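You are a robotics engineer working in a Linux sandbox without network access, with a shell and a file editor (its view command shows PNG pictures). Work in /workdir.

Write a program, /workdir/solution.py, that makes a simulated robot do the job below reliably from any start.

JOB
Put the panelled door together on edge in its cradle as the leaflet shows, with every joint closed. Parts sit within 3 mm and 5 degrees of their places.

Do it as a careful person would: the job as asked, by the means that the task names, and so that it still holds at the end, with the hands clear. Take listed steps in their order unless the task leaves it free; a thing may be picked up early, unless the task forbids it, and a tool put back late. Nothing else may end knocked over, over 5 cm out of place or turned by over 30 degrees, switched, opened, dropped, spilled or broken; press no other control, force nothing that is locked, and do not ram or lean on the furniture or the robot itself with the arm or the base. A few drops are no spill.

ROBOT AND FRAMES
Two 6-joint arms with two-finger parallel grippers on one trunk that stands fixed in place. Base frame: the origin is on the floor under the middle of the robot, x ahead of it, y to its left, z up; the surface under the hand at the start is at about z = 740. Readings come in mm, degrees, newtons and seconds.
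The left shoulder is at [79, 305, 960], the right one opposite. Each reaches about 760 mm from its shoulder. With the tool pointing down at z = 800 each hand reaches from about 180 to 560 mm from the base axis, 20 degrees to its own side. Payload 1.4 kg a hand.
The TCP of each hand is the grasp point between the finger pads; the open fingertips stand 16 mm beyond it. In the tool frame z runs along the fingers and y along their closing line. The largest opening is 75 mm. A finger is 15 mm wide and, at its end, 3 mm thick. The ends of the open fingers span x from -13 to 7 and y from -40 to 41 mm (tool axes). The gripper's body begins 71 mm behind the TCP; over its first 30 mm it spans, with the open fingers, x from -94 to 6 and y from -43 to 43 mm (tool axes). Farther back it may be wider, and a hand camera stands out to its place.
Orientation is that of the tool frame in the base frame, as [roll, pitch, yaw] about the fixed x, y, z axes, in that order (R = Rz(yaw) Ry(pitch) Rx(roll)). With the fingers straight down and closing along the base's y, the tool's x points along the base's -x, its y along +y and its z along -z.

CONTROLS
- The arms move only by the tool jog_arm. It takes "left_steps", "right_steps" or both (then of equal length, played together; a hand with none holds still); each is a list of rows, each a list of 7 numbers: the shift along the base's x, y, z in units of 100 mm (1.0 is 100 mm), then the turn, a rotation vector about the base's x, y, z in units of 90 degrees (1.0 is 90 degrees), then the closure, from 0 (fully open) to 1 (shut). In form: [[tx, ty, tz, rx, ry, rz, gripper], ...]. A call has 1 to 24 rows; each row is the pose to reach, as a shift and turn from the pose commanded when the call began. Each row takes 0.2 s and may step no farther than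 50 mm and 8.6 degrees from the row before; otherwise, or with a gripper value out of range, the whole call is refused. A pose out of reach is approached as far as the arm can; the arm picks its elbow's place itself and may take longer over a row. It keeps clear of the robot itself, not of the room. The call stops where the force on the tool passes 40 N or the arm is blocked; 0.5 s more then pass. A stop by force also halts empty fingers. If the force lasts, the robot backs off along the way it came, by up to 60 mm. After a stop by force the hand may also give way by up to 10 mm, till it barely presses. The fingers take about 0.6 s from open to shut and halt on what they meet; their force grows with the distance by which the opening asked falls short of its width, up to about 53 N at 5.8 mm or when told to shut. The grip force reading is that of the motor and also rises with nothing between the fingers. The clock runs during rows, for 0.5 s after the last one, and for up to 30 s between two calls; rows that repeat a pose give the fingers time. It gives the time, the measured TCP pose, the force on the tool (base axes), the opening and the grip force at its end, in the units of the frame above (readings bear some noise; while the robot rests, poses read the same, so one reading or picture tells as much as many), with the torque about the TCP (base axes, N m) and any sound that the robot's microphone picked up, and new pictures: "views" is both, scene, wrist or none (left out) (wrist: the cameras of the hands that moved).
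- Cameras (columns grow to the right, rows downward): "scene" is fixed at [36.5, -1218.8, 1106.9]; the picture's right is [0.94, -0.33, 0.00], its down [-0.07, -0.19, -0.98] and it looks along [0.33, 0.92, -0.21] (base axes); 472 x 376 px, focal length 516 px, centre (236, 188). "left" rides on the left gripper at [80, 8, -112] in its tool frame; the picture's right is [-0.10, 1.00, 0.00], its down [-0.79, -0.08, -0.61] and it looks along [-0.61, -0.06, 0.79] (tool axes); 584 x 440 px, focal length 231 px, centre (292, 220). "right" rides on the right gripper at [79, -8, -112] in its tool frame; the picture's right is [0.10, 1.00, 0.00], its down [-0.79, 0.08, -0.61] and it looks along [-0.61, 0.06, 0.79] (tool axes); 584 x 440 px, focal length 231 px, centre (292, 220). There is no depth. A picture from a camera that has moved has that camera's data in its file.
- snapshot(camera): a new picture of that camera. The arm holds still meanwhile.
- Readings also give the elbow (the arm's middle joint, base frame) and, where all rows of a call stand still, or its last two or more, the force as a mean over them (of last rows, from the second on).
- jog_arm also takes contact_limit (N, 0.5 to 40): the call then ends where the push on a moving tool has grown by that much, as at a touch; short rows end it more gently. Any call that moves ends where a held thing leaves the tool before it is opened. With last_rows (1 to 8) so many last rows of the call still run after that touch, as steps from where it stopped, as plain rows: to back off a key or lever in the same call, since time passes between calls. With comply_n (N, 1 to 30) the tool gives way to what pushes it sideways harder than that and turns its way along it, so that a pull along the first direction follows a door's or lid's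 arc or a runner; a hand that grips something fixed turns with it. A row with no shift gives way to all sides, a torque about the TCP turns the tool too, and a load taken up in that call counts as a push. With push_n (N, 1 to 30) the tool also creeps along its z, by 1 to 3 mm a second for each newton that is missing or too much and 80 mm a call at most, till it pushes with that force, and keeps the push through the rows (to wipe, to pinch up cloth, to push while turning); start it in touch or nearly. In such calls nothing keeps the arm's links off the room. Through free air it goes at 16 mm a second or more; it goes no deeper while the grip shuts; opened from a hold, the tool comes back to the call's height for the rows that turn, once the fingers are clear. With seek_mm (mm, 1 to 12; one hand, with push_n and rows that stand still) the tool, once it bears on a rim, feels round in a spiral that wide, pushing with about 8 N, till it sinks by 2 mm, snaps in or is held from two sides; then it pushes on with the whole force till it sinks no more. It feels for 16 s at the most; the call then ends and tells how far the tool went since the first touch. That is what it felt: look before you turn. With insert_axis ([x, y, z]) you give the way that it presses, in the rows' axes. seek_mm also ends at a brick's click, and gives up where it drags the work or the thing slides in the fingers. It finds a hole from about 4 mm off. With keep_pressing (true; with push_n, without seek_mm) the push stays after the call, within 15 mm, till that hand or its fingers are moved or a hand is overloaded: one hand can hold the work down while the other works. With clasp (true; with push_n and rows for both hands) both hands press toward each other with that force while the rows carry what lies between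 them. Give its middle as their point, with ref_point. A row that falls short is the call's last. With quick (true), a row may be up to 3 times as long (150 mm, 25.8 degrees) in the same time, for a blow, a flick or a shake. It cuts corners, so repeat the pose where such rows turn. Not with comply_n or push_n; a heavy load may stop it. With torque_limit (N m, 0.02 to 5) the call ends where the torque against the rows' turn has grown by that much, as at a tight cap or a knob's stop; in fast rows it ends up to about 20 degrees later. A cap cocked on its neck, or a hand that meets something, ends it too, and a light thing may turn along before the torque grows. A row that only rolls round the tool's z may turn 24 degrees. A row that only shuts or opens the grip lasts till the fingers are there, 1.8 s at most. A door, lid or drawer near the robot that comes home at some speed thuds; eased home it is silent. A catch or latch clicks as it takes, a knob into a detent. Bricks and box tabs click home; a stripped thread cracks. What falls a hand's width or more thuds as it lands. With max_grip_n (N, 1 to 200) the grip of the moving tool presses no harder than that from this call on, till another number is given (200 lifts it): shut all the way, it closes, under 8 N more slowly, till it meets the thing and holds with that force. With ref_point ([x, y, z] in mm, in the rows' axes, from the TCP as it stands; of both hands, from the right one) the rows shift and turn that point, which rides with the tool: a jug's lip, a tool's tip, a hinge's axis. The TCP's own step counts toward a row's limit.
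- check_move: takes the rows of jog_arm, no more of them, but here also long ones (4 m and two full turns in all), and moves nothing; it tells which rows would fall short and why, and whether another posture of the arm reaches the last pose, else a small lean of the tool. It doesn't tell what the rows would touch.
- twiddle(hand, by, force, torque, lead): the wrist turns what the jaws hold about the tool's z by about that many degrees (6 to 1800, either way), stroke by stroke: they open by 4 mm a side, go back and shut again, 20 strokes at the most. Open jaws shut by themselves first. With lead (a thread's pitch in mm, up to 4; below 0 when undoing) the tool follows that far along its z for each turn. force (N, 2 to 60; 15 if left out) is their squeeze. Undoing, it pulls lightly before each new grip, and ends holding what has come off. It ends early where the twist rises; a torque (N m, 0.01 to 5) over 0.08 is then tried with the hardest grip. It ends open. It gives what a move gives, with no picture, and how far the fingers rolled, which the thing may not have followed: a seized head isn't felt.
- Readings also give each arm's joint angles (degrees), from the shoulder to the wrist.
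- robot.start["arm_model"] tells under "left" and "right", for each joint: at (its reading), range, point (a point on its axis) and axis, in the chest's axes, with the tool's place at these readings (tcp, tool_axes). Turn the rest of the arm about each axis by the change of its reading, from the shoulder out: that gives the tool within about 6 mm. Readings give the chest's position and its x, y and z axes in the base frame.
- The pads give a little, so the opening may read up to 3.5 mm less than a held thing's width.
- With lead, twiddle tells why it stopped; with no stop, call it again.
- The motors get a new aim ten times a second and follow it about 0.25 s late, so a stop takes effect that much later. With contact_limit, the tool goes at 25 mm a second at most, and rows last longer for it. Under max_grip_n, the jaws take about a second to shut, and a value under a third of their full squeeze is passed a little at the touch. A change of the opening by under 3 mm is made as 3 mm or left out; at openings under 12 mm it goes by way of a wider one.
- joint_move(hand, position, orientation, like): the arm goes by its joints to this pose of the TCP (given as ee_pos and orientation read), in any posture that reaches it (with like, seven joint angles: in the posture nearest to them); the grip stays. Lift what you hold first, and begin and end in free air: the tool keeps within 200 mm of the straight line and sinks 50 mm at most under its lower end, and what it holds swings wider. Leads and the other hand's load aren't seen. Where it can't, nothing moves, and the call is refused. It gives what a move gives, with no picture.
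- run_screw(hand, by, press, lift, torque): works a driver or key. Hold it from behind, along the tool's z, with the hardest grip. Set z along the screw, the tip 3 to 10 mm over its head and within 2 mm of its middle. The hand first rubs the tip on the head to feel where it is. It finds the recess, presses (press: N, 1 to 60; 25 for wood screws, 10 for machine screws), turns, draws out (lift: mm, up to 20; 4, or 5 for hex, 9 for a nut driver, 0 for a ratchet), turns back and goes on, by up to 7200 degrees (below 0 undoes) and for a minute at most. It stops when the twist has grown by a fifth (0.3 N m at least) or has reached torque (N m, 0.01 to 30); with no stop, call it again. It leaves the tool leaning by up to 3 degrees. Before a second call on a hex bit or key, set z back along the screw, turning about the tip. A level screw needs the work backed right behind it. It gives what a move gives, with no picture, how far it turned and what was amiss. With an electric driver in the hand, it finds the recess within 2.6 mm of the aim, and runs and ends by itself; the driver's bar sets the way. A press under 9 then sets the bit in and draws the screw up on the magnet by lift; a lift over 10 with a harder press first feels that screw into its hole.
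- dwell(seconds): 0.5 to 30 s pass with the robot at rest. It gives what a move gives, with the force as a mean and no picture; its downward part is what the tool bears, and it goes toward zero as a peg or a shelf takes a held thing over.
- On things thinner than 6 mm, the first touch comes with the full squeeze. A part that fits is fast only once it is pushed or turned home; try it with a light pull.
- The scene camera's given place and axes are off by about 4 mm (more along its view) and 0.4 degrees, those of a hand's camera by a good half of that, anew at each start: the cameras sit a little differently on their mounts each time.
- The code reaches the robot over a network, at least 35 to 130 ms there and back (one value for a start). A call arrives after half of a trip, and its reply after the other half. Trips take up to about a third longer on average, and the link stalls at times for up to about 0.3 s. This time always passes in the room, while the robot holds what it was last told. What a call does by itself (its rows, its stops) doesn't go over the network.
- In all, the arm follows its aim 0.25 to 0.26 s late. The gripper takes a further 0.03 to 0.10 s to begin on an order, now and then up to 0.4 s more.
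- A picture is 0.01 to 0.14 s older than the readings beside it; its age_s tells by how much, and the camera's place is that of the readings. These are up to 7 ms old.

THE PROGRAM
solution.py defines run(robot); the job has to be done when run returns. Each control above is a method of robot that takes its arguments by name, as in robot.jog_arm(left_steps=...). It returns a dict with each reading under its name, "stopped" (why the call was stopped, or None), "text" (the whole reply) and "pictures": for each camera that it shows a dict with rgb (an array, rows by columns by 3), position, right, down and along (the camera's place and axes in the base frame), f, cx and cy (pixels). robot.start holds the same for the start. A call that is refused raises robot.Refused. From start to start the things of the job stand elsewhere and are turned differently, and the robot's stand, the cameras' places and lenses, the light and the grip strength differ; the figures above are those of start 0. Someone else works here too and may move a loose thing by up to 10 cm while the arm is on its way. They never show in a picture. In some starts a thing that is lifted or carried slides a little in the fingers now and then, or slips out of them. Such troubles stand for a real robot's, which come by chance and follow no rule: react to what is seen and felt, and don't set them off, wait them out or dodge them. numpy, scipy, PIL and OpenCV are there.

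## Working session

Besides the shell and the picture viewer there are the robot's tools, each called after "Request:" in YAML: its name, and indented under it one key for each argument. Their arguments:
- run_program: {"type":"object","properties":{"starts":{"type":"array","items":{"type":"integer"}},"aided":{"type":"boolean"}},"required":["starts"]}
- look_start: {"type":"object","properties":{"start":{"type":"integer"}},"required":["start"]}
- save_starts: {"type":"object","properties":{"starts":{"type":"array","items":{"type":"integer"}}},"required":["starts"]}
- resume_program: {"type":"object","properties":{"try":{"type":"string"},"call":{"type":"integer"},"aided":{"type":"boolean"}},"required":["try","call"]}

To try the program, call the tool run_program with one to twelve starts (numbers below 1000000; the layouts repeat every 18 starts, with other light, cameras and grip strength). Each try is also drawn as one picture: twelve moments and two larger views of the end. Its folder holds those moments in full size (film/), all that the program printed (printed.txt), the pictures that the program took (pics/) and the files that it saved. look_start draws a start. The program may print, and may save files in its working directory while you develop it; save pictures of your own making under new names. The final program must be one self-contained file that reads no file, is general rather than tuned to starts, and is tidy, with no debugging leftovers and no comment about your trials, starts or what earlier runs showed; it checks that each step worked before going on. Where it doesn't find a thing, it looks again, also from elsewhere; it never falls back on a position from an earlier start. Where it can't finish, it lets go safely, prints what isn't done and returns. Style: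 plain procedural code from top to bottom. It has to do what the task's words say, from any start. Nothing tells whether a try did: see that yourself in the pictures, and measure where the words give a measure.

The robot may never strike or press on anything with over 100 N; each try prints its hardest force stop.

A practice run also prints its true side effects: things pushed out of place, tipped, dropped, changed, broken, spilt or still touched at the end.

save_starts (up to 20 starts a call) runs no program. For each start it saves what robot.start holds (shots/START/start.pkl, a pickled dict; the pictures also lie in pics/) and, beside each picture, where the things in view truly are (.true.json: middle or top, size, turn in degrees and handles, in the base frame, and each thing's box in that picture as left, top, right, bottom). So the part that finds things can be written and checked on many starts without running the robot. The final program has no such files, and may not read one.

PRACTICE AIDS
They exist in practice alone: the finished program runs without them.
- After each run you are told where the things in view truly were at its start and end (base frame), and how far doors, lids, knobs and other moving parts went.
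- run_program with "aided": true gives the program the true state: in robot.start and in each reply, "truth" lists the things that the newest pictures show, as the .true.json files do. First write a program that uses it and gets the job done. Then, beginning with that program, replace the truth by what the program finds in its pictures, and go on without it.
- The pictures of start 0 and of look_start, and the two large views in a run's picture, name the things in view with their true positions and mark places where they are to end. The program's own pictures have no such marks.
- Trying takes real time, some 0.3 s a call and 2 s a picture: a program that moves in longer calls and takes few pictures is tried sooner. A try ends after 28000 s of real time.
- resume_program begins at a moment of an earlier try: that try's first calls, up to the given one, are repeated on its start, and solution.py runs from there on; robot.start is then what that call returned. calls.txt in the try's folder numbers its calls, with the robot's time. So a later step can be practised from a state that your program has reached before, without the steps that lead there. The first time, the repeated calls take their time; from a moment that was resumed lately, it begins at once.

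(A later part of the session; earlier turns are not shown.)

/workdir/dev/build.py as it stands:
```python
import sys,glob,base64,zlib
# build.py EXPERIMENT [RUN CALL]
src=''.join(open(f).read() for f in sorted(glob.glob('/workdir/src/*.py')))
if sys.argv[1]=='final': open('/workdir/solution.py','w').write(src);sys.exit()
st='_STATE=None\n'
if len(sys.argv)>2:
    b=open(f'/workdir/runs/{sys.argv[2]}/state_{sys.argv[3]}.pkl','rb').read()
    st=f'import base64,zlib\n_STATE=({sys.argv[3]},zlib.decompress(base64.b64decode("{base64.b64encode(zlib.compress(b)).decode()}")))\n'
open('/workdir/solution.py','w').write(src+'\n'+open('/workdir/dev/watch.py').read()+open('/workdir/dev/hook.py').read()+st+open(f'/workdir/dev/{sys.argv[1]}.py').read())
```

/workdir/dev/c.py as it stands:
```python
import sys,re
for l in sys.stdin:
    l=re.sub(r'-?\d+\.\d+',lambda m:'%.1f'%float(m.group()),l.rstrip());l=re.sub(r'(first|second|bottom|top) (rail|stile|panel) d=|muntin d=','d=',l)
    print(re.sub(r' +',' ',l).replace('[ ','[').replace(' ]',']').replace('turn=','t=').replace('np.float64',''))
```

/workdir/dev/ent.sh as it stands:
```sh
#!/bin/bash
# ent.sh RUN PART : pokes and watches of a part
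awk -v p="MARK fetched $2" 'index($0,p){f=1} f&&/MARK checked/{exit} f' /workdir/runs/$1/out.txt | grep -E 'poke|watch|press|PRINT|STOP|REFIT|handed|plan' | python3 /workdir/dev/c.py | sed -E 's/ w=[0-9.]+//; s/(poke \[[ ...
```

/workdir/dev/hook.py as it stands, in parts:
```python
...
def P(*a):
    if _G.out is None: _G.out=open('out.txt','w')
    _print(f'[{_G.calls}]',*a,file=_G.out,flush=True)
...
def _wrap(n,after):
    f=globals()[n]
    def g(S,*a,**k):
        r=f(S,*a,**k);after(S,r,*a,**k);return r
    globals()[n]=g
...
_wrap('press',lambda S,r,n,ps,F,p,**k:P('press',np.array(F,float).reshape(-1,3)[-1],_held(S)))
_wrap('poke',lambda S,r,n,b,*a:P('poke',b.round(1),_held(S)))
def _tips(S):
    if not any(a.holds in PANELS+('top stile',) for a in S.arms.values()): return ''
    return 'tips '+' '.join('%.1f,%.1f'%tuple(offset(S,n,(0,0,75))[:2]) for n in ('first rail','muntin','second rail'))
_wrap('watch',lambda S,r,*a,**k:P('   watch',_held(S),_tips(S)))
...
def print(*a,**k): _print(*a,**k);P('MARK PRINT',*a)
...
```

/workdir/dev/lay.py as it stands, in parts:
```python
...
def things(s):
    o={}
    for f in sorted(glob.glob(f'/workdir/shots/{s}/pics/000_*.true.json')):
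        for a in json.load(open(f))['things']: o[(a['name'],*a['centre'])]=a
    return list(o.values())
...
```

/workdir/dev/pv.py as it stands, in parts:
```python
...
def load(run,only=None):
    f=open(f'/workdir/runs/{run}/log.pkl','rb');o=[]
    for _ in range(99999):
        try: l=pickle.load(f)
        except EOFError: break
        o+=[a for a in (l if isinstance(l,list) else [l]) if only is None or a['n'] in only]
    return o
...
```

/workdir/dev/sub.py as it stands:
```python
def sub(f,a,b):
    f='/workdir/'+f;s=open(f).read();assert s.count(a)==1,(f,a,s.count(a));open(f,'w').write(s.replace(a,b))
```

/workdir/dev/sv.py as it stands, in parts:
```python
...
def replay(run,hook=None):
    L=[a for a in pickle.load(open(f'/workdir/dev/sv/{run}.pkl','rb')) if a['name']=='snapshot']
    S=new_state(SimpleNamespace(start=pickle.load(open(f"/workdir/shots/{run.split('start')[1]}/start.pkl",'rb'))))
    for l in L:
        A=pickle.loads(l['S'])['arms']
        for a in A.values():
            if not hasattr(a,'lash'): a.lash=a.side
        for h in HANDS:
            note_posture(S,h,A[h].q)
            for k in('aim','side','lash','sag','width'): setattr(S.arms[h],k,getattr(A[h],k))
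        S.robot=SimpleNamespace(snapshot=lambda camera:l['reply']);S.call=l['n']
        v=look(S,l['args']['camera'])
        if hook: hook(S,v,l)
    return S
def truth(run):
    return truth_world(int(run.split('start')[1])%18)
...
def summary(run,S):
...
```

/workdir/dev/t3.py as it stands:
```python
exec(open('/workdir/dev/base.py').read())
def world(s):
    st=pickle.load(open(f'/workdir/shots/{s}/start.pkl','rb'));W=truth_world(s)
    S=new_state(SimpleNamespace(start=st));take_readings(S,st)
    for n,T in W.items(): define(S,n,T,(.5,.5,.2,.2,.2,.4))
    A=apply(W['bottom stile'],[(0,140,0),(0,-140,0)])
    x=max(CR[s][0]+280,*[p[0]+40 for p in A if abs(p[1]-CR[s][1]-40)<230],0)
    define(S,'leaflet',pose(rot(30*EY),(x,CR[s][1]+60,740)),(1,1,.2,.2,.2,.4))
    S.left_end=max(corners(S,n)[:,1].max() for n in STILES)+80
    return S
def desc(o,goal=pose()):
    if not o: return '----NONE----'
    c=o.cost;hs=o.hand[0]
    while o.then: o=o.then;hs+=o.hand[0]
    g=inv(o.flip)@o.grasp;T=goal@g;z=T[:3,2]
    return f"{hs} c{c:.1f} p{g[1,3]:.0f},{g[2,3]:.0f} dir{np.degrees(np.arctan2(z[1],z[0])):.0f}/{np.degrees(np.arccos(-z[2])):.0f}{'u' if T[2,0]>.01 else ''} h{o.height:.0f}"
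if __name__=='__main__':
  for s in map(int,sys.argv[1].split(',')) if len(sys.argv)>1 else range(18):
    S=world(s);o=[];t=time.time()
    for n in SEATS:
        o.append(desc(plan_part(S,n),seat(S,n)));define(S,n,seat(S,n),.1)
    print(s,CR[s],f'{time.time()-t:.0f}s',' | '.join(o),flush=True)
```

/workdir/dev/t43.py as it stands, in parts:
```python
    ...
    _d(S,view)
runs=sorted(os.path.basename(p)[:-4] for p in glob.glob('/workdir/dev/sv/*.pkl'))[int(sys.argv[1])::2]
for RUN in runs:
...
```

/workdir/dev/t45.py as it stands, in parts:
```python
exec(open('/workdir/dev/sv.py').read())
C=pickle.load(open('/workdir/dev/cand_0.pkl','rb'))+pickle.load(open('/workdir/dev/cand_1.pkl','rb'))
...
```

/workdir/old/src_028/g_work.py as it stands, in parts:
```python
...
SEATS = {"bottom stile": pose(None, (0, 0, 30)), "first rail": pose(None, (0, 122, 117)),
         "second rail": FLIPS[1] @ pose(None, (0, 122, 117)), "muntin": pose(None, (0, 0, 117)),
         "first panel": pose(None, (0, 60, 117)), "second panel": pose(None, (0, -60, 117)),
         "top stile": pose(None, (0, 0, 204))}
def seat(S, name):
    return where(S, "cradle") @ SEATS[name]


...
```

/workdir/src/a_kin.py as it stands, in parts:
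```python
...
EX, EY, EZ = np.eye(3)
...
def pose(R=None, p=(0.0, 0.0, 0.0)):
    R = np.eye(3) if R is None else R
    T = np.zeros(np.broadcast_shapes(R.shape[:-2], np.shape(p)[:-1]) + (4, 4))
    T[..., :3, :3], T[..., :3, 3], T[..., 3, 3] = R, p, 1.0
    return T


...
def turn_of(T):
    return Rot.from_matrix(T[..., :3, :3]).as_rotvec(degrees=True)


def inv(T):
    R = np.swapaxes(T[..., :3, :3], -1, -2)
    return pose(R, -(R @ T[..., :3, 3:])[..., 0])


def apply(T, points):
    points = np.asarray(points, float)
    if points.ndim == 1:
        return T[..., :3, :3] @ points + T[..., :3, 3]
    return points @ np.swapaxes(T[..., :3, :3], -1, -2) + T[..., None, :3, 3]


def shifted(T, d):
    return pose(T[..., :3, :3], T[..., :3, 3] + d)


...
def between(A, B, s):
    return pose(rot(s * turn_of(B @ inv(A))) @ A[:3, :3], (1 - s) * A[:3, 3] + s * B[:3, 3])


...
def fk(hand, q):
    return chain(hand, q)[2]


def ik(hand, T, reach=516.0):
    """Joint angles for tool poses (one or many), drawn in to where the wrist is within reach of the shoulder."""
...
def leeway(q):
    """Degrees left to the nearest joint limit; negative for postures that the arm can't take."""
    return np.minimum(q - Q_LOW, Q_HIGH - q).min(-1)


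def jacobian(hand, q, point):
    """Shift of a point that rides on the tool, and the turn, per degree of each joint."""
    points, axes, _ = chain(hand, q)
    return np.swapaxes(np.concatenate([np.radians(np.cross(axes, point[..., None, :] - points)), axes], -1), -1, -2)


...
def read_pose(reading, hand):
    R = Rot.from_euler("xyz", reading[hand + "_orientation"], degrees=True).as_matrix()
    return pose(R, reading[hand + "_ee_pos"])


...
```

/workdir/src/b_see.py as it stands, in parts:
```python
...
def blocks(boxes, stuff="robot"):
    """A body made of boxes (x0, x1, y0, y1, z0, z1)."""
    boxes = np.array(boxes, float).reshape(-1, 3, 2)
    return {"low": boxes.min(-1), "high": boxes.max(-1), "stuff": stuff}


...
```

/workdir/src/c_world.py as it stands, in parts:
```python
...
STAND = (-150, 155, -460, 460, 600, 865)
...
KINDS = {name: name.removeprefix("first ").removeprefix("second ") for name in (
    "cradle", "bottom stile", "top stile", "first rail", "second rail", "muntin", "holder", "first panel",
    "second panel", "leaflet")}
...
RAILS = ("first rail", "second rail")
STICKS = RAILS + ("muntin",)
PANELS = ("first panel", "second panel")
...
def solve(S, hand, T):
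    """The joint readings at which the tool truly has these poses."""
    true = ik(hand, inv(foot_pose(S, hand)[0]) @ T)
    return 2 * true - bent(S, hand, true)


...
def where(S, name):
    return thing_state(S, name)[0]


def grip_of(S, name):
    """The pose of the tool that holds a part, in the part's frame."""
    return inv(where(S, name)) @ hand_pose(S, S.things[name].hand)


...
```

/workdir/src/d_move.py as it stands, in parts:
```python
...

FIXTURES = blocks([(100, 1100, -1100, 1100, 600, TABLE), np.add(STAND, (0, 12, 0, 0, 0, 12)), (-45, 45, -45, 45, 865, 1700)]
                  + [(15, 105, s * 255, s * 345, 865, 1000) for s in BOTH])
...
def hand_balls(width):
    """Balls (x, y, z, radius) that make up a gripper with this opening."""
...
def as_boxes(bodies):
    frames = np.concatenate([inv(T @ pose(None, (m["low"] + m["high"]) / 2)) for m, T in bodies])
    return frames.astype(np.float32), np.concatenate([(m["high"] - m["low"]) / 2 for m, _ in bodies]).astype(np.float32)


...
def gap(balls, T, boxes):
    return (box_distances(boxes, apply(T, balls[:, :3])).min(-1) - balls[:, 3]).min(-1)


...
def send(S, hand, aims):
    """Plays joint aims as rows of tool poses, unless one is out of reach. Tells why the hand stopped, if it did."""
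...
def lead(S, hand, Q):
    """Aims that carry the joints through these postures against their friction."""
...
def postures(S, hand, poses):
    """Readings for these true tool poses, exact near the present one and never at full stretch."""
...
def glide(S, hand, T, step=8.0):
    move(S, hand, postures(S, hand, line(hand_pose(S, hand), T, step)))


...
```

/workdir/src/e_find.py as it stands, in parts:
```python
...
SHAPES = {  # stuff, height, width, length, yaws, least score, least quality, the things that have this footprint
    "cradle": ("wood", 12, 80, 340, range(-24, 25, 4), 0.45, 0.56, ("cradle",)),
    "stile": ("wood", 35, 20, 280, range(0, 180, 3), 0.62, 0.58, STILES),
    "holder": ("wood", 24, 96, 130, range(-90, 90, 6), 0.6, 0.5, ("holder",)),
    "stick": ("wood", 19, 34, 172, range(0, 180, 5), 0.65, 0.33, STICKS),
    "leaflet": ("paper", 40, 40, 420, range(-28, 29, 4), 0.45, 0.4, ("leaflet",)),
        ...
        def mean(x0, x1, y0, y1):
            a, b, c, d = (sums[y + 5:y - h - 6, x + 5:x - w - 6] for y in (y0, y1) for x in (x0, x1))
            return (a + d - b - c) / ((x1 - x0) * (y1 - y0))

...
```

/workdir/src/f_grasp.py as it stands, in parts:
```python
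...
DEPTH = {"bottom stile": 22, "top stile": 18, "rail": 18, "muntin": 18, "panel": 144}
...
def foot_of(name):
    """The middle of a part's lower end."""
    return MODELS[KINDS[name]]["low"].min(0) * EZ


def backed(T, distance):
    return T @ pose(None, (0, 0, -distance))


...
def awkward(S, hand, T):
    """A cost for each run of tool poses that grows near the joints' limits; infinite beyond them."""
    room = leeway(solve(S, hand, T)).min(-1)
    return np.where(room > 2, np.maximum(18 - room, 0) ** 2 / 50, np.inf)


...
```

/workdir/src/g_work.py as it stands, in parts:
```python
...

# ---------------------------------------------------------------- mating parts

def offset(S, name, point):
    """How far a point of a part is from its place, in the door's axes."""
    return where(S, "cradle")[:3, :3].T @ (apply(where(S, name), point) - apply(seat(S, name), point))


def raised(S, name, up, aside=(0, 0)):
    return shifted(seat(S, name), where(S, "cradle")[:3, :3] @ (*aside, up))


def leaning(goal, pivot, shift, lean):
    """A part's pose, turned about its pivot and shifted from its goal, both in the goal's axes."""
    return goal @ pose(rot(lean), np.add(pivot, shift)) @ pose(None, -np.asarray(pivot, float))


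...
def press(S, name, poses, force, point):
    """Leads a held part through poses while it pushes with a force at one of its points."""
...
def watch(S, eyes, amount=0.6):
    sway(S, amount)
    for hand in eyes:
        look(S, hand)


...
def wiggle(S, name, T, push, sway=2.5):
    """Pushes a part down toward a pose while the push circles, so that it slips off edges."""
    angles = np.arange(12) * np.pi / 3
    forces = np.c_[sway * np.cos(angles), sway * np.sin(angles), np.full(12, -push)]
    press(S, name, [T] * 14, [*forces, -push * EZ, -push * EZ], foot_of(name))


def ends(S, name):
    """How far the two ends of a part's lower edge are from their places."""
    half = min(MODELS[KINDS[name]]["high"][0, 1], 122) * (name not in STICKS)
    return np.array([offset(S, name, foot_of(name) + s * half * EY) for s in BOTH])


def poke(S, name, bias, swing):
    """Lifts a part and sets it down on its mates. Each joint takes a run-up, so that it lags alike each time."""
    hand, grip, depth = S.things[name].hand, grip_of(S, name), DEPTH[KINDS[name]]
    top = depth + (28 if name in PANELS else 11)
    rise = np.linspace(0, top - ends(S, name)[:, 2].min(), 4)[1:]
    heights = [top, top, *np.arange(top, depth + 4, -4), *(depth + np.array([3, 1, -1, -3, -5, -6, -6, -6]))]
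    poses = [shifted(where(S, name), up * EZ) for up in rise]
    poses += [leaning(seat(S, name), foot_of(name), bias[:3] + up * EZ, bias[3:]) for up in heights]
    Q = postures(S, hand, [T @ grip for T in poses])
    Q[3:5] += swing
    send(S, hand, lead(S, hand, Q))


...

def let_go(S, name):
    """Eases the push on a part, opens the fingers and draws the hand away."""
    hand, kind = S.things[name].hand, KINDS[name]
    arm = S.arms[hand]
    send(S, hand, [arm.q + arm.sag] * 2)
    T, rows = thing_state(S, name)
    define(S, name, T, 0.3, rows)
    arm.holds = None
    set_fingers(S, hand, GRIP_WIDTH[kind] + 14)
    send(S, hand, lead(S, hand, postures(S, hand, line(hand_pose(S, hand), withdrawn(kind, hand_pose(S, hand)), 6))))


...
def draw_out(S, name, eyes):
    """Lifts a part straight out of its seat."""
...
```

```bash
cd /workdir; cat > /tmp/e2.py <<'E'
exec(open('dev/sub.py').read())
sub('src/d_move.py','np.add(STAND, (0, 12, 0, 0, 0, 12))','STAND')
sub('src/f_grasp.py','''    """A cost for each run of tool poses that grows near the joints' limits; infinite beyond them."""
    room = leeway(solve(S, hand, T)).min(-1)
    return np.where(room > 2, np.maximum(18 - room, 0) ** 2 / 50, np.inf)
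''','''    """A cost for each run of tool poses that grows near the joints' limits and the stand; infinite beyond the limits."""
    Q = solve(S, hand, T)
    room, apart = leeway(Q).min(-1), gap(hand_balls(0)[:15], fk(hand, Q), as_boxes([(blocks([STAND]), pose())])).min(-1)
    return np.where(room > 2, np.maximum(18 - room, 0) ** 2 / 50 + np.maximum(20 - apart, 0) / 2, np.inf)
''')
E
python3 /tmp/e2.py; (timeout 500 python3 dev/t3.py 13,1,3 > /tmp/a0.txt 2>&1 & timeout 500 python3 dev/t3.py 9,17,4 > /tmp/a1.txt 2>&1; wait); cat /tmp/a0.txt /tmp/a1.txt
sed -i 's/note_posture(S,h,A\[h\].q)/note_posture(S,h,fk(h,A[h].q))/' dev/sv.py
cat > dev/t55.py <<'E'
exec(open('/workdir/dev/sv.py').read())
runs=sorted(os.path.basename(p)[:-4] for p in glob.glob('/workdir/dev/sv/*.pkl'))[int(sys.argv[1])::2]
for RUN in runs:
    W=truth(RUN);t=time.time();S=replay(RUN);s=summary(RUN,S)
    hs=[]
    for m in S.missing-set(PANELS):
        shape=next(k for k in SHAPES if m in SHAPES[k][-1])
        for q,names,p in sorted(S.hints,key=lambda h:-h[0]):
            if m in names and all(np.linalg.norm(p.mean(0)-where(S,n)[:3,3])>50 for n in S.things):
                hs.append(f"{m[:3]}:{q:.2f}/{min([np.linalg.norm((W[n][:3,3]-p.mean(0))[:2]) for n in names if n in W],default=-1):.0f}")
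    if s: print(RUN,f'{time.time()-t:.0f}s',s,hs,flush=True)
E
(timeout 500 python3 dev/t55.py 0 > /tmp/a0.txt 2>&1 & timeout 500 python3 dev/t55.py 1 > /tmp/a1.txt 2>&1; wait); cat /tmp/a0.txt /tmp/a1.txt
```

```text
13 (370, -30) 6s l c0.3 p0,3 dir-90/0 h0 | rl c6.7 p0,39 dir0/60 h0 | rl c6.7 p-0,25 dir-0/60 h0 | rl c5.8 p0,39 dir0/60 h0 | rl c4.1 p-0,52 dir-90/45 h0 | r c0.7 p0,52 dir90/45 h0 | l c1.2 p0,3 dir-90/25 h0
1 (370, 70) 4s l c0.1 p0,3 dir-90/0 h0 | r c1.6 p0,-17 dir0/70 h0 | rl c6.1 p-0,39 dir-0/65 h0 | r c1.5 p-0,-45 dir-0/70 h0 | r c3.3 p40,52 dir90/60 h36 | r c0.3 p0,52 dir90/45 h0 | l c1.0 p0,3 dir-90/20 h0
3 (470, -30) 4s l c2.1 p0,10 dir-90/40 h0 | r c0.5 p0,-17 dir0/75 h0 | rl c6.4 p-0,25 dir-0/65 h0 | r c1.8 p0,-3 dir0/85 h0 | r c3.8 p30,66 dir90/70 h24 | r c8.5 p0,52 dir90/80 h36 | l c3.2 p18,3 dir-90/45 h0
9 (420, -30) 5s l c1.2 p0,10 dir-90/15 h0 | r c1.1 p0,-17 dir0/80 h0 | rl c6.4 p-0,25 dir-0/65 h0 | rl c6.0 p0,11 dir0/60 h0 | r c4.4 p10,36 dir90/45 h24 | ----NONE---- | l c1.7 p0,3 dir-90/35 h0
17 (370, 120) 5s l c0.1 p0,3 dir-90/0 h0 | r c3.7 p0,-17 dir0/75 h0 | rl c6.0 p-0,39 dir-0/65 h0 | rl c6.5 p0,11 dir0/70 h0 | r c3.0 p30,66 dir90/70 h24 | lr c4.4 p-0,52 dir90/45 h0 | l c1.0 p0,3 dir-90/20 h0
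4 (420, 170) 5s l c0.1 p0,3 dir-90/0 h0 | rl c5.8 p0,-3 dir0/60 h0 | rl c5.8 p-0,25 dir-0/65 h0 | rl c6.0 p0,11 dir0/60 h0 | r c7.6 p10,66 dir90/75 h60 | r c1.6 p0,52 dir90/60 h12 | l c1.7 p0,3 dir-90/30 h0
Traceback (most recent call last):
  File "/workdir/dev/t55.py", line 4, in <module>
    W=truth(RUN);t=time.time();S=replay(RUN);s=summary(RUN,S)
                                 ~~~~~~^^^^^
  File "<string>", line 11, in replay
  File "/workdir/src/c_world.py", line 71, in note_posture
    if np.abs(q - arm.q).max() > 0.25:
              ~~^~~~~~~
ValueError: operands could not be broadcast together with shapes (4,4) (6,) 
Traceback (most recent call last):
  File "/workdir/dev/t55.py", line 4, in <module>
    W=truth(RUN);t=time.time();S=replay(RUN);s=summary(RUN,S)
                                 ~~~~~~^^^^^
  File "<string>", line 11, in replay
  File "/workdir/src/c_world.py", line 71, in note_posture
    if np.abs(q - arm.q).max() > 0.25:
              ~~^~~~~~~
ValueError: operands could not be broadcast together with shapes (4,4) (6,) 
```

```bash
cd /workdir; sed -i 's/note_posture(S,h,fk(h,A\[h\].q))/note_posture(S,h,A[h].q)/' dev/sv.py
(timeout 550 python3 dev/t55.py 0 > /tmp/a0.txt 2>&1 & timeout 550 python3 dev/t55.py 1 > /tmp/a1.txt 2>&1; wait); cat /tmp/a0.txt /tmp/a1.txt
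```

```text
008_start32 19s ['MISSING second rail'] ['sec:1.03/4', 'sec:0.83/9', 'sec:0.58/590', 'sec:0.51/584', 'sec:0.51/582', 'sec:0.50/366', 'sec:0.49/249', 'sec:0.49/365', 'sec:0.48/248', 'sec:0.47/250', 'sec:0.43/589', 'sec:0.43/596', 'sec:0.43/592', 'sec:0.41/576']
009_start22 9s ['MISSING second rail'] ['sec:0.92/500', 'sec:0.88/6', 'sec:0.86/5', 'sec:0.57/388', 'sec:0.44/7', 'sec:0.44/8']
009_start31 9s ['MISSING bottom stile', 'MISSING first rail', 'MISSING second rail', 'MISSING muntin'] ['fir:1.05/1', 'fir:0.83/613', 'fir:0.83/615', 'fir:0.71/1', 'fir:0.65/3', 'fir:0.56/490', 'fir:0.54/500', 'fir:0.53/498', 'fir:0.53/492', 'fir:0.51/622', 'fir:0.51/504', 'fir:0.49/623', 'fir:0.44/497', 'fir:0.43/496', 'fir:0.38/1', 'fir:0.38/346', 'fir:0.36/222', 'sec:1.05/1', 'sec:0.83/613', 'sec:0.83/615', 'sec:0.71/1', 'sec:0.65/3', 'sec:0.56/490', 'sec:0.54/500', 'sec:0.53/498', 'sec:0.53/492', 'sec:0.51/622', 'sec:0.51/504', 'sec:0.49/623', 'sec:0.44/497', 'sec:0.43/496', 'sec:0.38/1', 'sec:0.38/346', 'sec:0.36/222', 'bot:0.80/5', 'bot:0.73/5', 'mun:1.05/1', 'mun:0.83/613', 'mun:0.83/615', 'mun:0.71/1', 'mun:0.65/3', 'mun:0.56/490', 'mun:0.54/500', 'mun:0.53/498', 'mun:0.53/492', 'mun:0.51/622', 'mun:0.51/504', 'mun:0.49/623', 'mun:0.44/497', 'mun:0.43/496', 'mun:0.38/1', 'mun:0.38/346', 'mun:0.36/222']
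032_start41 17s ['MISSING top stile'] ['top:0.90/12', 'top:0.77/12', 'top:0.66/13', 'top:0.60/41', 'top:0.56/12']
032_start46 6s ['BAD second rail 32 3 second rail', 'BAD holder 32 3 holder'] []
008_start28 12s ['MISSING top stile', 'BAD second rail 36 3 second rail', 'BAD holder 37 3 holder'] ['top:0.60/16', 'top:0.53/15']
008_start31 6s ['MISSING top stile', 'MISSING second rail'] ['sec:0.61/270', 'sec:0.61/2', 'sec:0.58/615', 'sec:0.54/617', 'sec:0.48/338', 'sec:0.41/316']
008_start35 7s ['MISSING bottom stile'] ['bot:0.68/7']
009_start28 11s ['BAD second rail 33 3 second rail', 'BAD holder 33 3 holder'] []
009_start35 9s ['MISSING bottom stile'] ['bot:0.64/10']
025_start31 8s ['MISSING second rail', 'MISSING muntin'] ['sec:0.53/613', 'sec:0.51/599', 'sec:0.50/597', 'mun:0.53/613', 'mun:0.51/599', 'mun:0.50/597']
026_start31 13s ['MISSING second rail', 'MISSING muntin'] ['sec:0.53/597', 'sec:0.52/599', 'sec:0.44/613', 'mun:0.53/597', 'mun:0.52/599', 'mun:0.44/613']
030_start44 11s ['BAD top stile 30 0 top stile'] []
030_start50 3s ['MISSING second rail'] ['sec:1.10/4', 'sec:1.07/4', 'sec:0.80/585', 'sec:0.53/10', 'sec:0.41/10']
031_start50 4s ['MISSING second rail'] ['sec:1.09/3', 'sec:0.91/8', 'sec:0.78/584', 'sec:0.58/6', 'sec:0.37/8']
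032_start42 14s ['MISSING muntin'] ['mun:0.83/28', 'mun:0.63/22', 'mun:0.61/13', 'mun:0.61/12', 'mun:0.55/15']
```

```bash
cd /workdir; dev/ent.sh 032_start67 "first rail" | head -44 | cut -c1-130; dev/ent.sh 032_start62 "second rail" | cut -c1-130; dev/ent.sh 032_start38 "second rail" | cut -c1-130
```

```text
[97] poke [0. 0. 0. 0. 0. 0.]  d=2.4 1.8 18.7 t=0.7 -0.4 -0.3 F=-1 0 3
[100] poke [-2.4 -1.8 -0. -0.7 0.4 0.3]  d=0.9 -1.2 17.4 t=-0.7 0.0 -0.2 F=-2 0 4
[103] press [-0. -0. -7.]  d=0.7 -0.4 16.8 t=-0.1 -0.4 -0.5 F=-2 1 11
[106] poke [-3.3 -0.7 -0. -0.1 0.4 0.5]  d=-2.1 1.4 18.5 t=-0.0 0.2 0.4 F=-2 -0 4
[109] poke [-2.3 -1.3 -0. -0. 0.3 0.3]  d=-0.1 -0.6 17.1 t=0.1 -0.1 -0.0 F=-1 0 3
[112] press [-0. -0. -7.]  d=-0.1 -0.1 16.7 t=-0.0 0.0 -0.1 F=-4 -6 9
[115] poke [-2.2 -1.1 -0. -0.1 0.3 0.3]  d=-0.1 0.0 17.1 t=-0.2 0.2 0.3 F=-2 0 4
[118] press [-0. -0. -7.]  d=-0.1 0.0 16.7 t=0.3 -0.2 -0.1 F=-3 -1 10
[121] poke [-1.8 -1.3 -0. -0. 0.2 0.2]  d=-0.3 -0.2 17.1 t=0.1 0.2 0.3 F=-1 -0 4
[124] press [-0. -0. -7.]  d=-0.2 -0.2 16.7 t=-0.1 -0.4 -0.3 F=-3 -2 7
[127] poke [-1.9 -1. -0. -0.1 0.2 0.1]  d=-0.3 3.9 18.6 t=0.7 -0.1 0.1 F=-1 -0 4
[130] press [0. 0. 0.]  d=-0.4 1.1 20.2 t=-0.4 0.2 -0.0 F=0 -2 -4
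[131] press [0. 0. 3.]  d=3.6 0.7 31.3 t=0.1 -0.9 -0.9 F=1 4 -3
[134] poke [0. 0. 0. 0. 0. 0.]  d=3.7 -0.2 18.6 t=0.1 -0.6 -0.3 F=-1 -0 3
[137] poke [-3.7 0.2 -0. -0.1 0.6 0.3]  d=-0.8 3.5 18.6 t=0.3 -0.0 0.0 F=-1 0 3
[140] poke [-2.9 -3.2 -0. -0.5 0.6 0.3]  d=-0.5 -2.8 17.5 t=-0.5 0.1 -0.1 F=-2 -1 4
[143] poke [-2.7 -1.8 -0. -0.2 0.5 0.3]  d=-0.8 -2.2 17.7 t=-0.2 0.3 0.0 F=-2 0 4
[146] poke [-2.4 -1.1 -0. -0.1 0.4 0.3]  d=0.2 -0.5 17.9 t=-0.2 0.1 0.1 F=-2 1 4
[149] press [-0. -0. -7.]  d=-0.4 -0.3 16.8 t=-0.1 -0.2 -0.1 F=-3 -1 10
[152] poke [-2.3 -0.2 -0. 0.1 0.3 0.3]  d=-0.3 -0.3 17.5 t=-0.2 0.2 0.2 F=-2 -0 5
[155] press [-0. -0. -7.]  d=-0.3 -0.5 16.9 t=-0.0 -0.2 -0.2 F=-4 1 11
[158] poke [-2.2 -0. -0. 0.1 0.2 0.2]  d=-0.4 -0.4 17.1 t=-0.2 0.2 -0.0 F=-2 -0 5
[161] press [-0. -0. -7.]  d=-0.3 -0.4 16.8 t=-0.1 0.0 -0.1 F=-2 -2 10
[164] press [0. 0. 0.]  d=-1.4 -2.6 19.5 t=-0.8 0.4 0.1 F=0 -1 -4
[165] press [0. 0. 3.]  d=4.1 -2.9 32.7 t=0.0 -1.0 -1.0 F=0 4 -2
[168] poke [0. 0. 0. 0. 0. 0.]  d=3.8 1.0 18.6 t=0.4 -0.3 -0.4 F=-1 1 2
[171] poke [-3.8 -1. -0. -0.4 0.3 0.4]  d=-0.6 -0.4 17.1 t=-0.2 -0.0 0.1 F=-1 0 3
[174] press [-0. -0. -7.]  d=0.1 -0.2 16.9 t=0.1 -0.1 -0.1 F=-3 -1 10
[177] poke [-3.1 -0.6 -0. -0.2 0.4 0.4]  d=-0.5 4.9 18.6 t=0.9 -0.1 0.6 F=-1 1 4
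[180] poke [-2.9 -3.1 -0. -0.6 0.4 0.1]  d=-0.2 -1.8 17.7 t=-0.4 0.2 -0.2 F=-1 0 4
[183] press [-0. -0. -7.]  d=-0.2 -0.8 16.8 t=-0.3 -0.1 -0.0 F=-1 0 9
[186] poke [-2.8 -2.5 -0. -0.5 0.3 0.1]  d=-0.1 -0.4 17.2 t=-0.5 0.0 0.2 F=-1 0 4
[189] press [-0. -0. -7.]  d=0.2 -0.3 17.0 t=-0.2 -0.2 -0.1 F=-3 0 10
[192] poke [-2.6 -3. -0. -0.4 0.3 -0.]  d=-0.7 -0.4 17.1 t=-0.2 0.1 -0.0 F=-1 -0 4
[195] press [-0. -0. -7.]  d=0.2 -0.3 16.9 t=-0.2 -0.2 -0.2 F=-3 -3 10
[198] poke [-2.4 -2. -0. -0.2 0.2 0.]  d=0.2 -0.9 17.3 t=-0.1 -0.0 0.1 F=-1 0 4
[201] press [-0. -0. -7.]  d=0.1 -0.6 17.0 t=-0.3 0.1 0.0 F=-5 -3 10
[204] press [0. 0. 0.]  d=-0.8 -2.1 19.2 t=-0.5 0.5 0.1 F=0 -0 -4
[205] press [0. 0. 3.]  d=5.0 -2.9 33.2 t=0.5 -1.1 -1.4 F=1 4 -3
[207] MARK PRINT Trying again: the first rail doesn't go in.
[215] plan first rail rl c7.8 p0,53 dir-1/45 h0
[229] MARK handed t=370.8 cpu=40 real=281 checks=106
[235] poke [0. 0. 0. 0. 0. 0.]  d=-0.5 -2.3 18.4 t=0.1 0.0 -1.6 F=-2 -0 7
[238] poke [0.5 2.3 -0. -0.1 -0. 1.6]  d=-0.5 2.1 18.4 t=0.1 0.9 0.7 F=-1 -1 7
[167] MARK handed t=334.2 cpu=27 real=212 checks=99
[173] poke [0. 0. 0. 0. 0. 0.]  d=-1.7 2.9 17.6 t=0.7 0.6 0.2 F=-2 -0 4
[176] poke [1.7 -2.9 -0. -0.7 -0.6 -0.2]  d=-1.6 5.8 18.5 t=0.1 0.3 -1.0 F=-1 -0 3
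[179] poke [3.3 -8. -0. -0.8 -0.9 0.8]  d=-0.0 -2.3 17.1 t=0.0 -0.4 0.8 F=-1 -0 4
[182] poke [3.3 -7.2 -0. -0.8 -0.7 0.4]  d=0.2 -4.0 17.1 t=-0.5 -0.2 0.3 F=-1 -1 4
[185] poke [3.3 -5.9 -0. -0.7 -0.7 0.3]  d=-0.1 -3.4 17.3 t=-0.3 -0.2 0.4 F=-1 -0 5
[188] poke [3.3 -3.8 -0. -0.5 -0.5 -0.]  d=-0.4 -0.2 16.4 t=0.1 0.1 -0.2 F=-1 -1 3
[191] press [-0. -0. -7.]  d=0.7 -0.8 0.5 t=-0.0 0.4 0.4 F=-1 0 3
[194] press [0. 0. -4.] [195] press [-0. -0. -12.] [196] press [0. 0. -2.]  d=0.5 -0.5 0.4 t=0.0 -0.2 0.2 F=1 -3 4
[145] MARK handed t=274.1 cpu=22 real=181 checks=84
[151] poke [0. 0. 0. 0. 0. 0.]  d=6.6 1.9 18.0 t=-0.1 -0.8 -0.6 F=-2 0 5
[154] poke [-6.6 -1.9 -0. 0.1 0.8 0.6]  d=-0.4 -1.2 16.8 t=-0.4 -0.7 0.2 F=-2 -1 6
[157] press [-0. -0. -7.]  d=-0.3 -0.9 16.6 t=0.3 -1.0 0.4 F=2 -4 7
[160] poke [-6.2 -0.7 -0. 0.5 1.4 0.4]  d=-1.0 6.6 17.9 t=1.2 0.4 -0.6 F=-2 0 4
[163] poke [-5.7 -4. -0. -0.1 1.2 0.7]  d=-0.8 -2.0 16.8 t=-0.3 0.4 0.1 F=-2 -1 5
[166] poke [-5.4 -3.3 -0. 0. 1.1 0.7]  d=-0.6 -1.4 17.0 t=-0.2 0.2 0.0 F=-1 -0 4
[169] press [-0. -0. -7.]  d=-0.2 -1.2 16.7 t=-0.0 -0.1 0.1 F=-2 2 9
[172] poke [-5. -3.7 -0. -0.1 0.9 0.8]  d=-0.6 -0.2 17.1 t=0.1 -0.1 -0.0 F=-1 0 5
[175] press [-0. -0. -7.]  d=0.0 -0.0 16.7 t=0.3 -0.1 0.2 F=-2 2 9
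[178] poke [-4.7 -2.4 -0. 0.1 0.9 0.7]  d=0.6 0.8 10.0 t=0.2 -0.2 -0.1 F=-0 -1 2
[181] press [0. 0. -4.] [182] press [-0. -0. -12.] [183] press [0. 0. -2.]  d=0.2 0.7 -0.3 t=0.2 -0.1 0.3 F=1 -0 2
```

```bash
cd /workdir; cat > dev/t56.py <<'E'
exec(open('/workdir/dev/pv.py').read().split("if __name__")[0])
run,h=sys.argv[1],sys.argv[2];ns=list(map(int,sys.argv[3].split(',')))
for l in load(run,set(ns)):
    S=SimpleNamespace(**pickle.loads(l['S']));a=S.arms[h]
    rows=np.array(l['args'][h+'_steps']);B=fk(h,a.aim);T=pose(Rot.from_rotvec(rows[:,3:6]*90,degrees=True).as_matrix()@B[:3,:3],B[:3,3]+100*rows[:,:3])
    Q=ik(h,T);q=ik(h,read_pose(l['reply'],h))
    print(l['n'],'q0-q',(a.q-q).round(1),'aim-q',(Q[-1]-q).round(2),'side',a.side,'sag',a.sag.round(1))
    if len(sys.argv)>4: print((Q-q).round(1).T)
print(q,a.friction);print(jacobian(h,q,apply(where(S,a.holds),foot_of(a.holds)))[:3])
E
python3 dev/t56.py 032_start38 left 151,154,160,163,166,172,178;python3 dev/t56.py 032_start38 left 160,163 1 | head -15; python3 dev/t56.py 032_start67 right 121,127,134,137,140,171,177,180
```

```text
151 q0-q [-0.8 -0.5 -5.7  7.8 -2.   0.9] aim-q [-0.53  2.35  1.5  -5.   -1.1  -1.53] side [-1.  1.  1. -1. -1.  1.] sag [-0.2  0.5 -0.2 -1.6 -0.7 -1.7]
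154 q0-q [ 0.7 -0.8  1.2 -0.4 -0.1  0.2] aim-q [-0.56  1.96  2.27 -6.1  -0.6  -1.72] side [-1.  1.  1. -1. -1.  1.] sag [-0.2  0.5 -0.2 -1.6 -0.7 -1.7]
160 q0-q [-0.5  0.5 -1.6  3.6 -0.6  0.9] aim-q [-0.54  2.32  1.74 -4.34 -0.68 -1.75] side [-1.  1.  1. -1. -1.  1.] sag [-0.2  0.5 -0.2 -1.6 -0.7 -1.7]
163 q0-q [ 0.   0.1  0.3 -1.5 -1.   0.3] aim-q [-0.66  2.2   1.67 -5.04 -0.79 -1.6 ] side [-1.  1.  1. -1. -1.  1.] sag [-0.2  0.5 -0.2 -1.6 -0.7 -1.7]
166 q0-q [ 0.   0.1  0.3 -0.3  0.3  0.1] aim-q [-0.66  2.18  1.54 -4.73 -0.6  -1.37] side [-1.  1.  1. -1. -1.  1.] sag [-0.2  0.5 -0.2 -1.6 -0.7 -1.7]
172 q0-q [ 0.   0.2  0.3 -0.1 -0.3  0.1] aim-q [-0.51  2.29  1.79 -4.83 -0.8  -1.62] side [-1.  1.  1. -1. -1.  1.] sag [-0.2  0.5 -0.2 -1.6 -0.7 -1.7]
178 q0-q [ 0.1 -0.4 -0.3  1.1 -0.1  0.3] aim-q [-0.4   1.67  1.14 -3.69 -0.68 -1.64] side [-1.  1.  1. -1. -1.  1.] sag [-0.2  0.5 -0.2 -1.6 -0.7 -1.7]
[ 52.62  32.96  98.96  -1.93 133.52  33.72] [0.27 1.11 0.77 0.56 0.87 0.56]
[[-5.95 -1.84 -4.18 -2.92  1.89 -0.18]
 [-7.28  2.41  5.48  3.83  3.54 -2.32]
 [-0.   -8.8  -6.29 -2.41  1.4  -0.23]]
160 q0-q [-0.5  0.5 -1.6  3.6 -0.6  0.9] aim-q [-0.54  2.32  1.74 -4.34 -0.68 -1.75] side [-1.  1.  1. -1. -1.  1.] sag [-0.2  0.5 -0.2 -1.6 -0.7 -1.7]
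[[-0.5 -0.5 -0.5 -0.5  0.5  0.5 -0.6 -0.6 -0.6 -0.6 -0.5 -0.5 -0.5 -0.5 -0.5 -0.5]
 [ 1.2 -0.4 -0.8 -1.2 -2.1 -2.1  0.6  1.   1.4  1.6  1.8  2.   2.2  2.3  2.3  2.3]
 [-1.  -2.9 -3.3 -3.7 -0.5 -0.5  0.2  0.6  1.   1.1  1.3  1.5  1.7  1.7  1.7  1.7]
 [ 5.   3.3  4.1  4.9 -1.8 -1.8  0.  -1.9 -2.6 -3.  -3.4 -3.8 -4.1 -4.3 -4.3 -4.3]
 [-2.1 -0.6 -0.6 -0.6  1.5  1.5 -0.7 -0.7 -0.7 -0.7 -0.7 -0.7 -0.7 -0.7 -0.7 -0.7]
 [-1.  -1.3 -1.3 -1.3 -3.5 -3.5 -1.8 -1.8 -1.8 -1.8 -1.8 -1.8 -1.8 -1.8 -1.8 -1.8]]
163 q0-q [ 0.   0.1  0.3 -1.5 -1.   0.3] aim-q [-0.66  2.2   1.67 -5.04 -0.79 -1.6 ] side [-1.  1.  1. -1. -1.  1.] sag [-0.2  0.5 -0.2 -1.6 -0.7 -1.7]
[[-0.4 -0.4 -0.4  0.4  0.4 -0.7 -0.7 -0.7 -0.7 -0.7 -0.7 -0.7 -0.7 -0.7 -0.7]
 [-0.7 -1.1 -1.5 -2.1 -2.1  0.5  0.8  1.3  1.5  1.7  1.9  2.1  2.2  2.2  2.2]
 [-0.8 -1.1 -1.5 -1.8 -1.8  0.1  0.5  0.9  1.1  1.2  1.4  1.6  1.7  1.7  1.7]
 [-1.9 -1.2 -0.5 -2.5 -2.5 -0.8 -2.6 -3.3 -3.7 -4.1 -4.5 -4.8 -5.  -5.  -5. ]
 [-2.6 -2.6 -2.6  1.5  1.5 -0.8 -0.8 -0.8 -0.8 -0.8 -0.8 -0.8 -0.8 -0.8 -0.8]
 [-1.1 -1.1 -1.1 -3.2 -3.2 -1.6 -1.6 -1.6 -1.6 -1.6 -1.6 -1.6 -1.6 -1.6 -1.6]]
[ 52.67  32.18  98.85  -1.33 134.25  33.24] [0.27 1.11 0.77 0.56 0.87 0.56]
121 q0-q [ 0.3  0.5 -0.1 -0.   0.3  0.3] aim-q [-0.22  1.69  0.59 -1.61 -0.23  0.49] side [-1.  1.  1. -1. -1.  1.] sag [-0.3 -0.  -0.4 -0.3  0.4 -0.2]
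127 q0-q [ 0.3  0.4  0.1  0.2  0.4 -0.2] aim-q [-0.33  1.47  0.99 -1.65 -0.42  0.06] side [-1.  1.  1. -1. -1.  1.] sag [-0.3 -0.  -0.4 -0.3  0.4 -0.2]
134 q0-q [ 0.2 -1.3 -1.6  3.5  1.   0.6] aim-q [-0.34  1.25  0.36 -0.82 -0.42  0.79] side [-1.  1.  1. -1. -1.  1.] sag [-0.3 -0.  -0.4 -0.3  0.4 -0.2]
137 q0-q [-0.4  0.   0.6 -1.5  0.3 -1. ] aim-q [-0.4   1.16  1.12 -1.6  -0.54  0.32] side [-1.  1.  1. -1. -1.  1.] sag [-0.3 -0.  -0.4 -0.3  0.4 -0.2]
140 q0-q [ 0.3  0.5 -1.1  0.3  0.1  0.5] aim-q [-0.37  1.38  0.66 -1.57 -0.54  0.51] side [-1.  1.  1. -1. -1.  1.] sag [-0.3 -0.  -0.4 -0.3  0.4 -0.2]
171 q0-q [-0.4  0.2 -0.3 -0.7 -0.  -0.2] aim-q [-0.3   1.22  0.83 -1.86 -0.53  0.12] side [-1.  1.  1. -1. -1.  1.] sag [-0.3 -0.  -0.4 -0.3  0.4 -0.2]
177 q0-q [-0.   0.3 -0.   0.7 -0.   0. ] aim-q [-0.33  1.5   0.74 -0.85 -0.53  0.29] side [-1.  1.  1. -1. -1.  1.] sag [-0.3 -0.  -0.4 -0.3  0.4 -0.2]
180 q0-q [ 0.2  0.   0.3 -1.9 -0.6 -0.5] aim-q [-0.22  1.32  0.89 -1.74 -0.22  0.28] side [-1.  1.  1. -1. -1.  1.] sag [-0.3 -0.  -0.4 -0.3  0.4 -0.2]
[ 68.61  32.18 110.31 -11.85 148.72  40.01] [0.25 0.93 0.98 1.02 0.71 0.52]
[[-6.88 -1.09 -2.51 -1.51  2.12 -0.13]
 [ 5.41 -2.79 -6.42 -3.85 -2.89  2.16]
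 [ 0.   -8.03 -5.58 -2.14  1.65 -0.  ]]
```

```bash
cd /workdir; python3 - <<'E'
exec(open('dev/sub.py').read())
s=open('src/g_work.py').read()
a=s.index('def poke(');b=s.index('def let_go(')
new='''def mouths(S, name):
    """How far the two ends of a part's lower edge are from the openings under them, which sway with the frame."""
    return ends(S, name) - (np.array([offset(S, stick, 75 * EZ) * (1, 1, 0) for stick in UNDER[name]]) if name in UNDER else 0)


def poke(S, name, bias, swing):
    """Lifts a part and sets it down on its mates. Each joint takes a run-up, so that it lags alike each time."""
    hand, grip, depth = S.things[name].hand, grip_of(S, name), DEPTH[KINDS[name]]
    top = depth + (28 if name in PANELS else 11)
    rise = np.linspace(0, top - ends(S, name)[:, 2].min(), 4)[1:]
    heights = [top, top, *np.arange(top, depth + 4, -4), *(depth + np.array([3, 1, -1, -3, -4, -4, -4]))]
    poses = [shifted(where(S, name), up * EZ) for up in rise]
    poses += [leaning(seat(S, name), foot_of(name), bias[:3] + up * EZ, bias[3:]) for up in heights]
    Q = postures(S, hand, [T @ grip for T in poses])
    Q[3:5] += swing
    send(S, hand, lead(S, hand, Q))


def rub(S, name, point, far, home, sideways, push):
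    """Leads a part that bears on its mates out to a pose and home again, pushing down at a point and aside on the way out."""
    out, back = np.r_[np.linspace(0, 1, 9)[1:], 1, 1], np.r_[np.linspace(1, 0, 6)[1:], 0, 0]
    poses = [between(where(S, name), far, s) for s in out] + [between(home, far, s) for s in back]
    aside = np.r_[out, np.maximum(2 * back - 1, 0)][:, None] * (seat(S, name)[:3, :3] @ sideways)
    press(S, name, poses, aside - push * EZ, point)


def coax_stick(S, name, attempt):
    """Rubs a tenon toward its mortise. Beside it, the tenon rides in the groove, which ends at a rail's mortise."""
    off = seat(S, name)[:3, :3].T @ (apply(where(S, name), foot_of(name)) - apply(seat(S, name), foot_of(name)))
    if attempt > 1 or abs(off[0]) > 3 or abs(off[1]) > 7:
        return False
    way = (-off * (1, 1, 0)) / np.linalg.norm(off[:2])
    if abs(off[0]) < 1.2:
        way = EY * (1 if name in RAILS and off[1] < 1.5 else -np.sign(off[1]) * (-1) ** (attempt * (abs(off[1]) < 1)))
    far, home = (leaning(seat(S, name), foot_of(name), shift + (off[2] - 1) * EZ, (0, 0, 0)) for shift in (1.5 * way, 0))
    rub(S, name, foot_of(name), far, home, (3.5 + 1.5 * attempt) * way, 3)
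    wiggle(S, name, raised(S, name, DEPTH["rail"] - 4), 7)
    return True


def coax_panel(S, name, attempt):
    """Rubs a panel toward the groove under its lower corner, or turns it about that corner toward the other groove.

    The frame sways along, and slips under the panel at the end of its play."""
    off, side = mouths(S, name), leading_side(S, name)
    first, last = off[::side]
    if np.abs(off[:, 0]).max() > 6.5 or np.abs(off[:, 1]).max() > 5 or first[2] > DEPTH["panel"] + 3:
        return False
    corner, caught = foot_of(name) + 50 * side * EY, first[2] < DEPTH["panel"] - 2 and abs(first[0]) < 2.5
    miss = (last if caught else first)[0]
    way, beyond = -np.sign(miss), abs(miss) + 1.5 + attempt / 2
    shift, yaw = (PLAY_OF_FRAME * way, side * way * np.degrees(beyond / 100)) if caught else ((PLAY_OF_FRAME + beyond) * way, 0)
    far, home = (leaning(seat(S, name), corner, (x, 0, DEPTH["panel"] - TILT * 1.75 - 2), (-side * TILT, x / 5, turn))
                 for x, turn in ((shift, yaw), (0, 0)))
    rub(S, name, corner * (1, -1 if caught else 1, 1), far, home, (1.5 + attempt / 2) * way * EX, 2.5)
    return True


def coax_stile(S, name, attempt):
    """Leads the top stile round on the frame, which sways along and slips under it at the ends of its play."""
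    off, depth = mouths(S, name), DEPTH[name]
    if np.abs(off[:, :2]).max() > 3 and off[:, 2].min() > depth - 1.5:
        return False
    angles = np.arange(1, 19) * np.pi / 9
    swings = np.r_[np.c_[np.sin(angles), np.cos(angles)], np.zeros((3, 2))]
    poses = [leaning(raised(S, name, depth - 3), foot_of(name), (PLAY_OF_FRAME * x, 3 * y, 0), (0, 2 * x, 0)) for x, y in swings]
    press(S, name, poses, np.c_[(1.5 + attempt) * swings, np.full(len(swings), -5)], foot_of(name))
    return True


def leading_side(S, name):
    """The end of a part that is nearer to the hand."""
    return 1 if backed(grip_of(S, name), 20)[1, 3] > 0 else -1


def entered(S, name):
    off = mouths(S, name)
    return off[:, 2].max() < DEPTH[KINDS[name]] - 3.5 and np.abs(off[:, :2]).max() < (5 if name in STICKS else 7)


def enter(S, name, eyes):
    """Sets a part onto its mates, and corrects the aim by where it lands. Tells whether it has gone in."""
    hand, depth, foot = S.things[name].hand, DEPTH[KINDS[name]], foot_of(name)
    coax = coax_stick if name in STICKS else coax_panel if name in PANELS else coax_stile
    swing = np.where(jacobian(hand, S.arms[hand].q, apply(where(S, name), foot))[2] > -0.01, 0.7, -0.7)
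    aim = np.array([0, 0.6 * (name in RAILS), 0, -TILT * leading_side(S, name) * (name in PANELS), 0, 0])
    bias, lags = aim, []
    for k in range(7):
        poke(S, name, bias, swing)
        watch(S, eyes, 0.2)
        landing = inv(seat(S, name)) @ where(S, name)
        lags.append(np.r_[mouths(S, name).mean(0) @ SEATS[name][:3, :3] * (1, 1, 0), turn_of(landing)] - bias)
        bias = aim - np.clip(np.median(lags[1:][-3:] or lags, 0), -8, 8)
        for attempt in range(5):
            if entered(S, name):
                return True
            if attempt == 4 or ends(S, name)[:, 2].max() < depth - 6 or not coax(S, name, attempt):
                break
            watch(S, eyes)
    return False


'''
open('src/g_work.py','w').write(s[:a]+new+s[b:])
sub('src/g_work.py','''# ---------------------------------------------------------------- mating parts

''','''# ---------------------------------------------------------------- mating parts

UNDER = {"first panel": ("first rail", "muntin"), "second panel": ("muntin", "second rail"), "top stile": RAILS}
PLAY_OF_FRAME = 10.0
TILT = 2.5


''')
sub('dev/hook.py',"_wrap('poke',","_wrap('rub',lambda S,r,n,p,far,home,F,push:P('rub',F,p[1]))\n_wrap('poke',")
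E
cat > dev/ex16.py <<'E'

_enter0=enter
def enter(S,name,eyes):
    reps=_G.__dict__.setdefault('reps',{})
    while reps.get(name,0)<(2 if name in STICKS else 3 if name in PANELS else 1):
        reps[name]=reps.get(name,0)+1
        ok=_enter0(S,name,eyes);P('TRIAL',name,ok)
        draw_out(S,name,eyes)
        h=S.things[name].hand
        d=np.random.default_rng(_G.calls).uniform(-8,8,2)
        glide(S,h,raised(S,name,DEPTH[KINDS[name]]+36,d)@grip_of(S,name))
        glide(S,h,raised(S,name,DEPTH[KINDS[name]]+26)@grip_of(S,name))
        watch(S,eyes)
    ok=_enter0(S,name,eyes);P('TRIAL',name,ok)
    return ok
E
cat dev/stats.py; python3 dev/build.py ex11; timeout 550 python3 dev/mock2.py 4 | tail -3
```

```text
# stats.py GLOB : per part, sequence of pokes (P), rocks/wiggles (r), plunge beside (!), | = trouble
import sys,glob,re
for d in sorted(p for g in sys.argv[1:] for p in glob.glob('/workdir/runs/'+g)):
    cur=None;o={};end='?';prev=''
    for l in open(d+'/out.txt'):
        m=re.search(r'MARK fetched (.*?) t=',l)
        if m: cur=m.group(1);o.setdefault(cur,'')
        if 'MARK handed' in l and cur: o[cur]+='h'
        if 'PRINT Trying' in l: o[cur]=o.get(cur,'')+'|'
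        if 'PRINT The door' in l: end='OK'
        if 'PRINT Not in' in l: end='FAIL'
        if 'MARK end' in l: end+=' '+l.split('t=')[1].split('.')[0]+'s'
        if cur is None: continue
        if '] poke' in l: o[cur]+='P'
        m=re.search(r'press \[\s*(\S+)\s+(\S+)\s+(\S+)\s*\]',l)
        if m and float(m.group(3)) in(-3.5,-5,-7) and 'bottom' not in cur: o[cur]+='r'
        if m and float(m.group(3)) in(-12,-18,-24): o[cur]+='w'
    print(d.split('/')[-1],'L%-2d'%(int(d.split('start')[1])%18),end,' '.join(f"{(k or 'srv')[:1]+(k or 'srv').split()[-1][:1]}:{v}" for k,v in o.items()))
Trying again: the first panel doesn't go in.
Trying again: the first panel doesn't go in.
EXC KeyboardInterrupt()
```

```bash
cd /workdir; python3 - <<'E'
exec(open('dev/sub.py').read())
sub('src/g_work.py','''    corner, caught = foot_of(name) + 50 * side * EY, first[2] < DEPTH["panel"] - 2 and abs(first[0]) < 2.5
    miss = (last if caught else first)[0]
    way, beyond = -np.sign(miss), abs(miss) + 1.5 + attempt / 2
    shift, yaw = (PLAY_OF_FRAME * way, side * way * np.degrees(beyond / 100)) if caught else ((PLAY_OF_FRAME + beyond) * way, 0)
    far, home = (leaning(seat(S, name), corner, (x, 0, DEPTH["panel"] - TILT * 1.75 - 2), (-side * TILT, x / 5, turn))
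                 for x, turn in ((shift, yaw), (0, 0)))
    rub(S, name, corner * (1, -1 if caught else 1, 1), far, home, (1.5 + attempt / 2) * way * EX, 2.5)
''','''    caught = first[2] < DEPTH["panel"] - 2 and abs(first[0]) < 2.5
    corner, (miss, _, height) = foot_of(name) + (-50 if caught else 50) * side * EY, last if caught else first
    way, beyond = -np.sign(miss), abs(miss) + 1.5 + attempt / 2
    far, home = (leaning(seat(S, name), corner, (out * (PLAY_OF_FRAME + beyond), 0, height - 1),
                         (-side * TILT, 2 * out, side * out * caught * np.degrees(beyond / 100))) for out in (way, 0))
    rub(S, name, corner, far, home, (1.5 + attempt / 2) * way * EX, 2.5)
''')
sub('src/g_work.py','return off[:, 2].max() < DEPTH[KINDS[name]] - 3.5 and','return off[:, 2].max() < DEPTH[KINDS[name]] - 3 and')
sub('dev/stats.py',"        m=re.search(r'press","        if '] rub' in l: o[cur]+='s'\n        if '] TRIAL' in l: o[cur]+='/' if 'True' in l else 'X'\n        m=re.search(r'press")
sub('dev/stats.py',"in(-3.5,-5,-7)","in(-3.5,-5)")
sub('dev/hook.py',"    return 'tips '+","    n=next(a.holds for a in S.arms.values() if a.holds)\n    return 'm '+' | '.join('%.1f,%.1f,%.1f'%tuple(m) for m in mouths(S,n)[::leading_side(S,n)])+' tips '+")
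sub('dev/ent.sh',"poke|watch|press|PRINT","poke|watch|press|rub|TRIAL|PRINT")
sub('dev/ent.sh',"awk '/poke|press/","awk '/poke|press|rub/")
E
python3 dev/build.py ex11; timeout 550 python3 dev/mock2.py 4 | tail -3;  python3 dev/build.py ex16; timeout 550 python3 dev/mock2.py 13 | tail -3
```

```text
The door is together.
The door is together.
```

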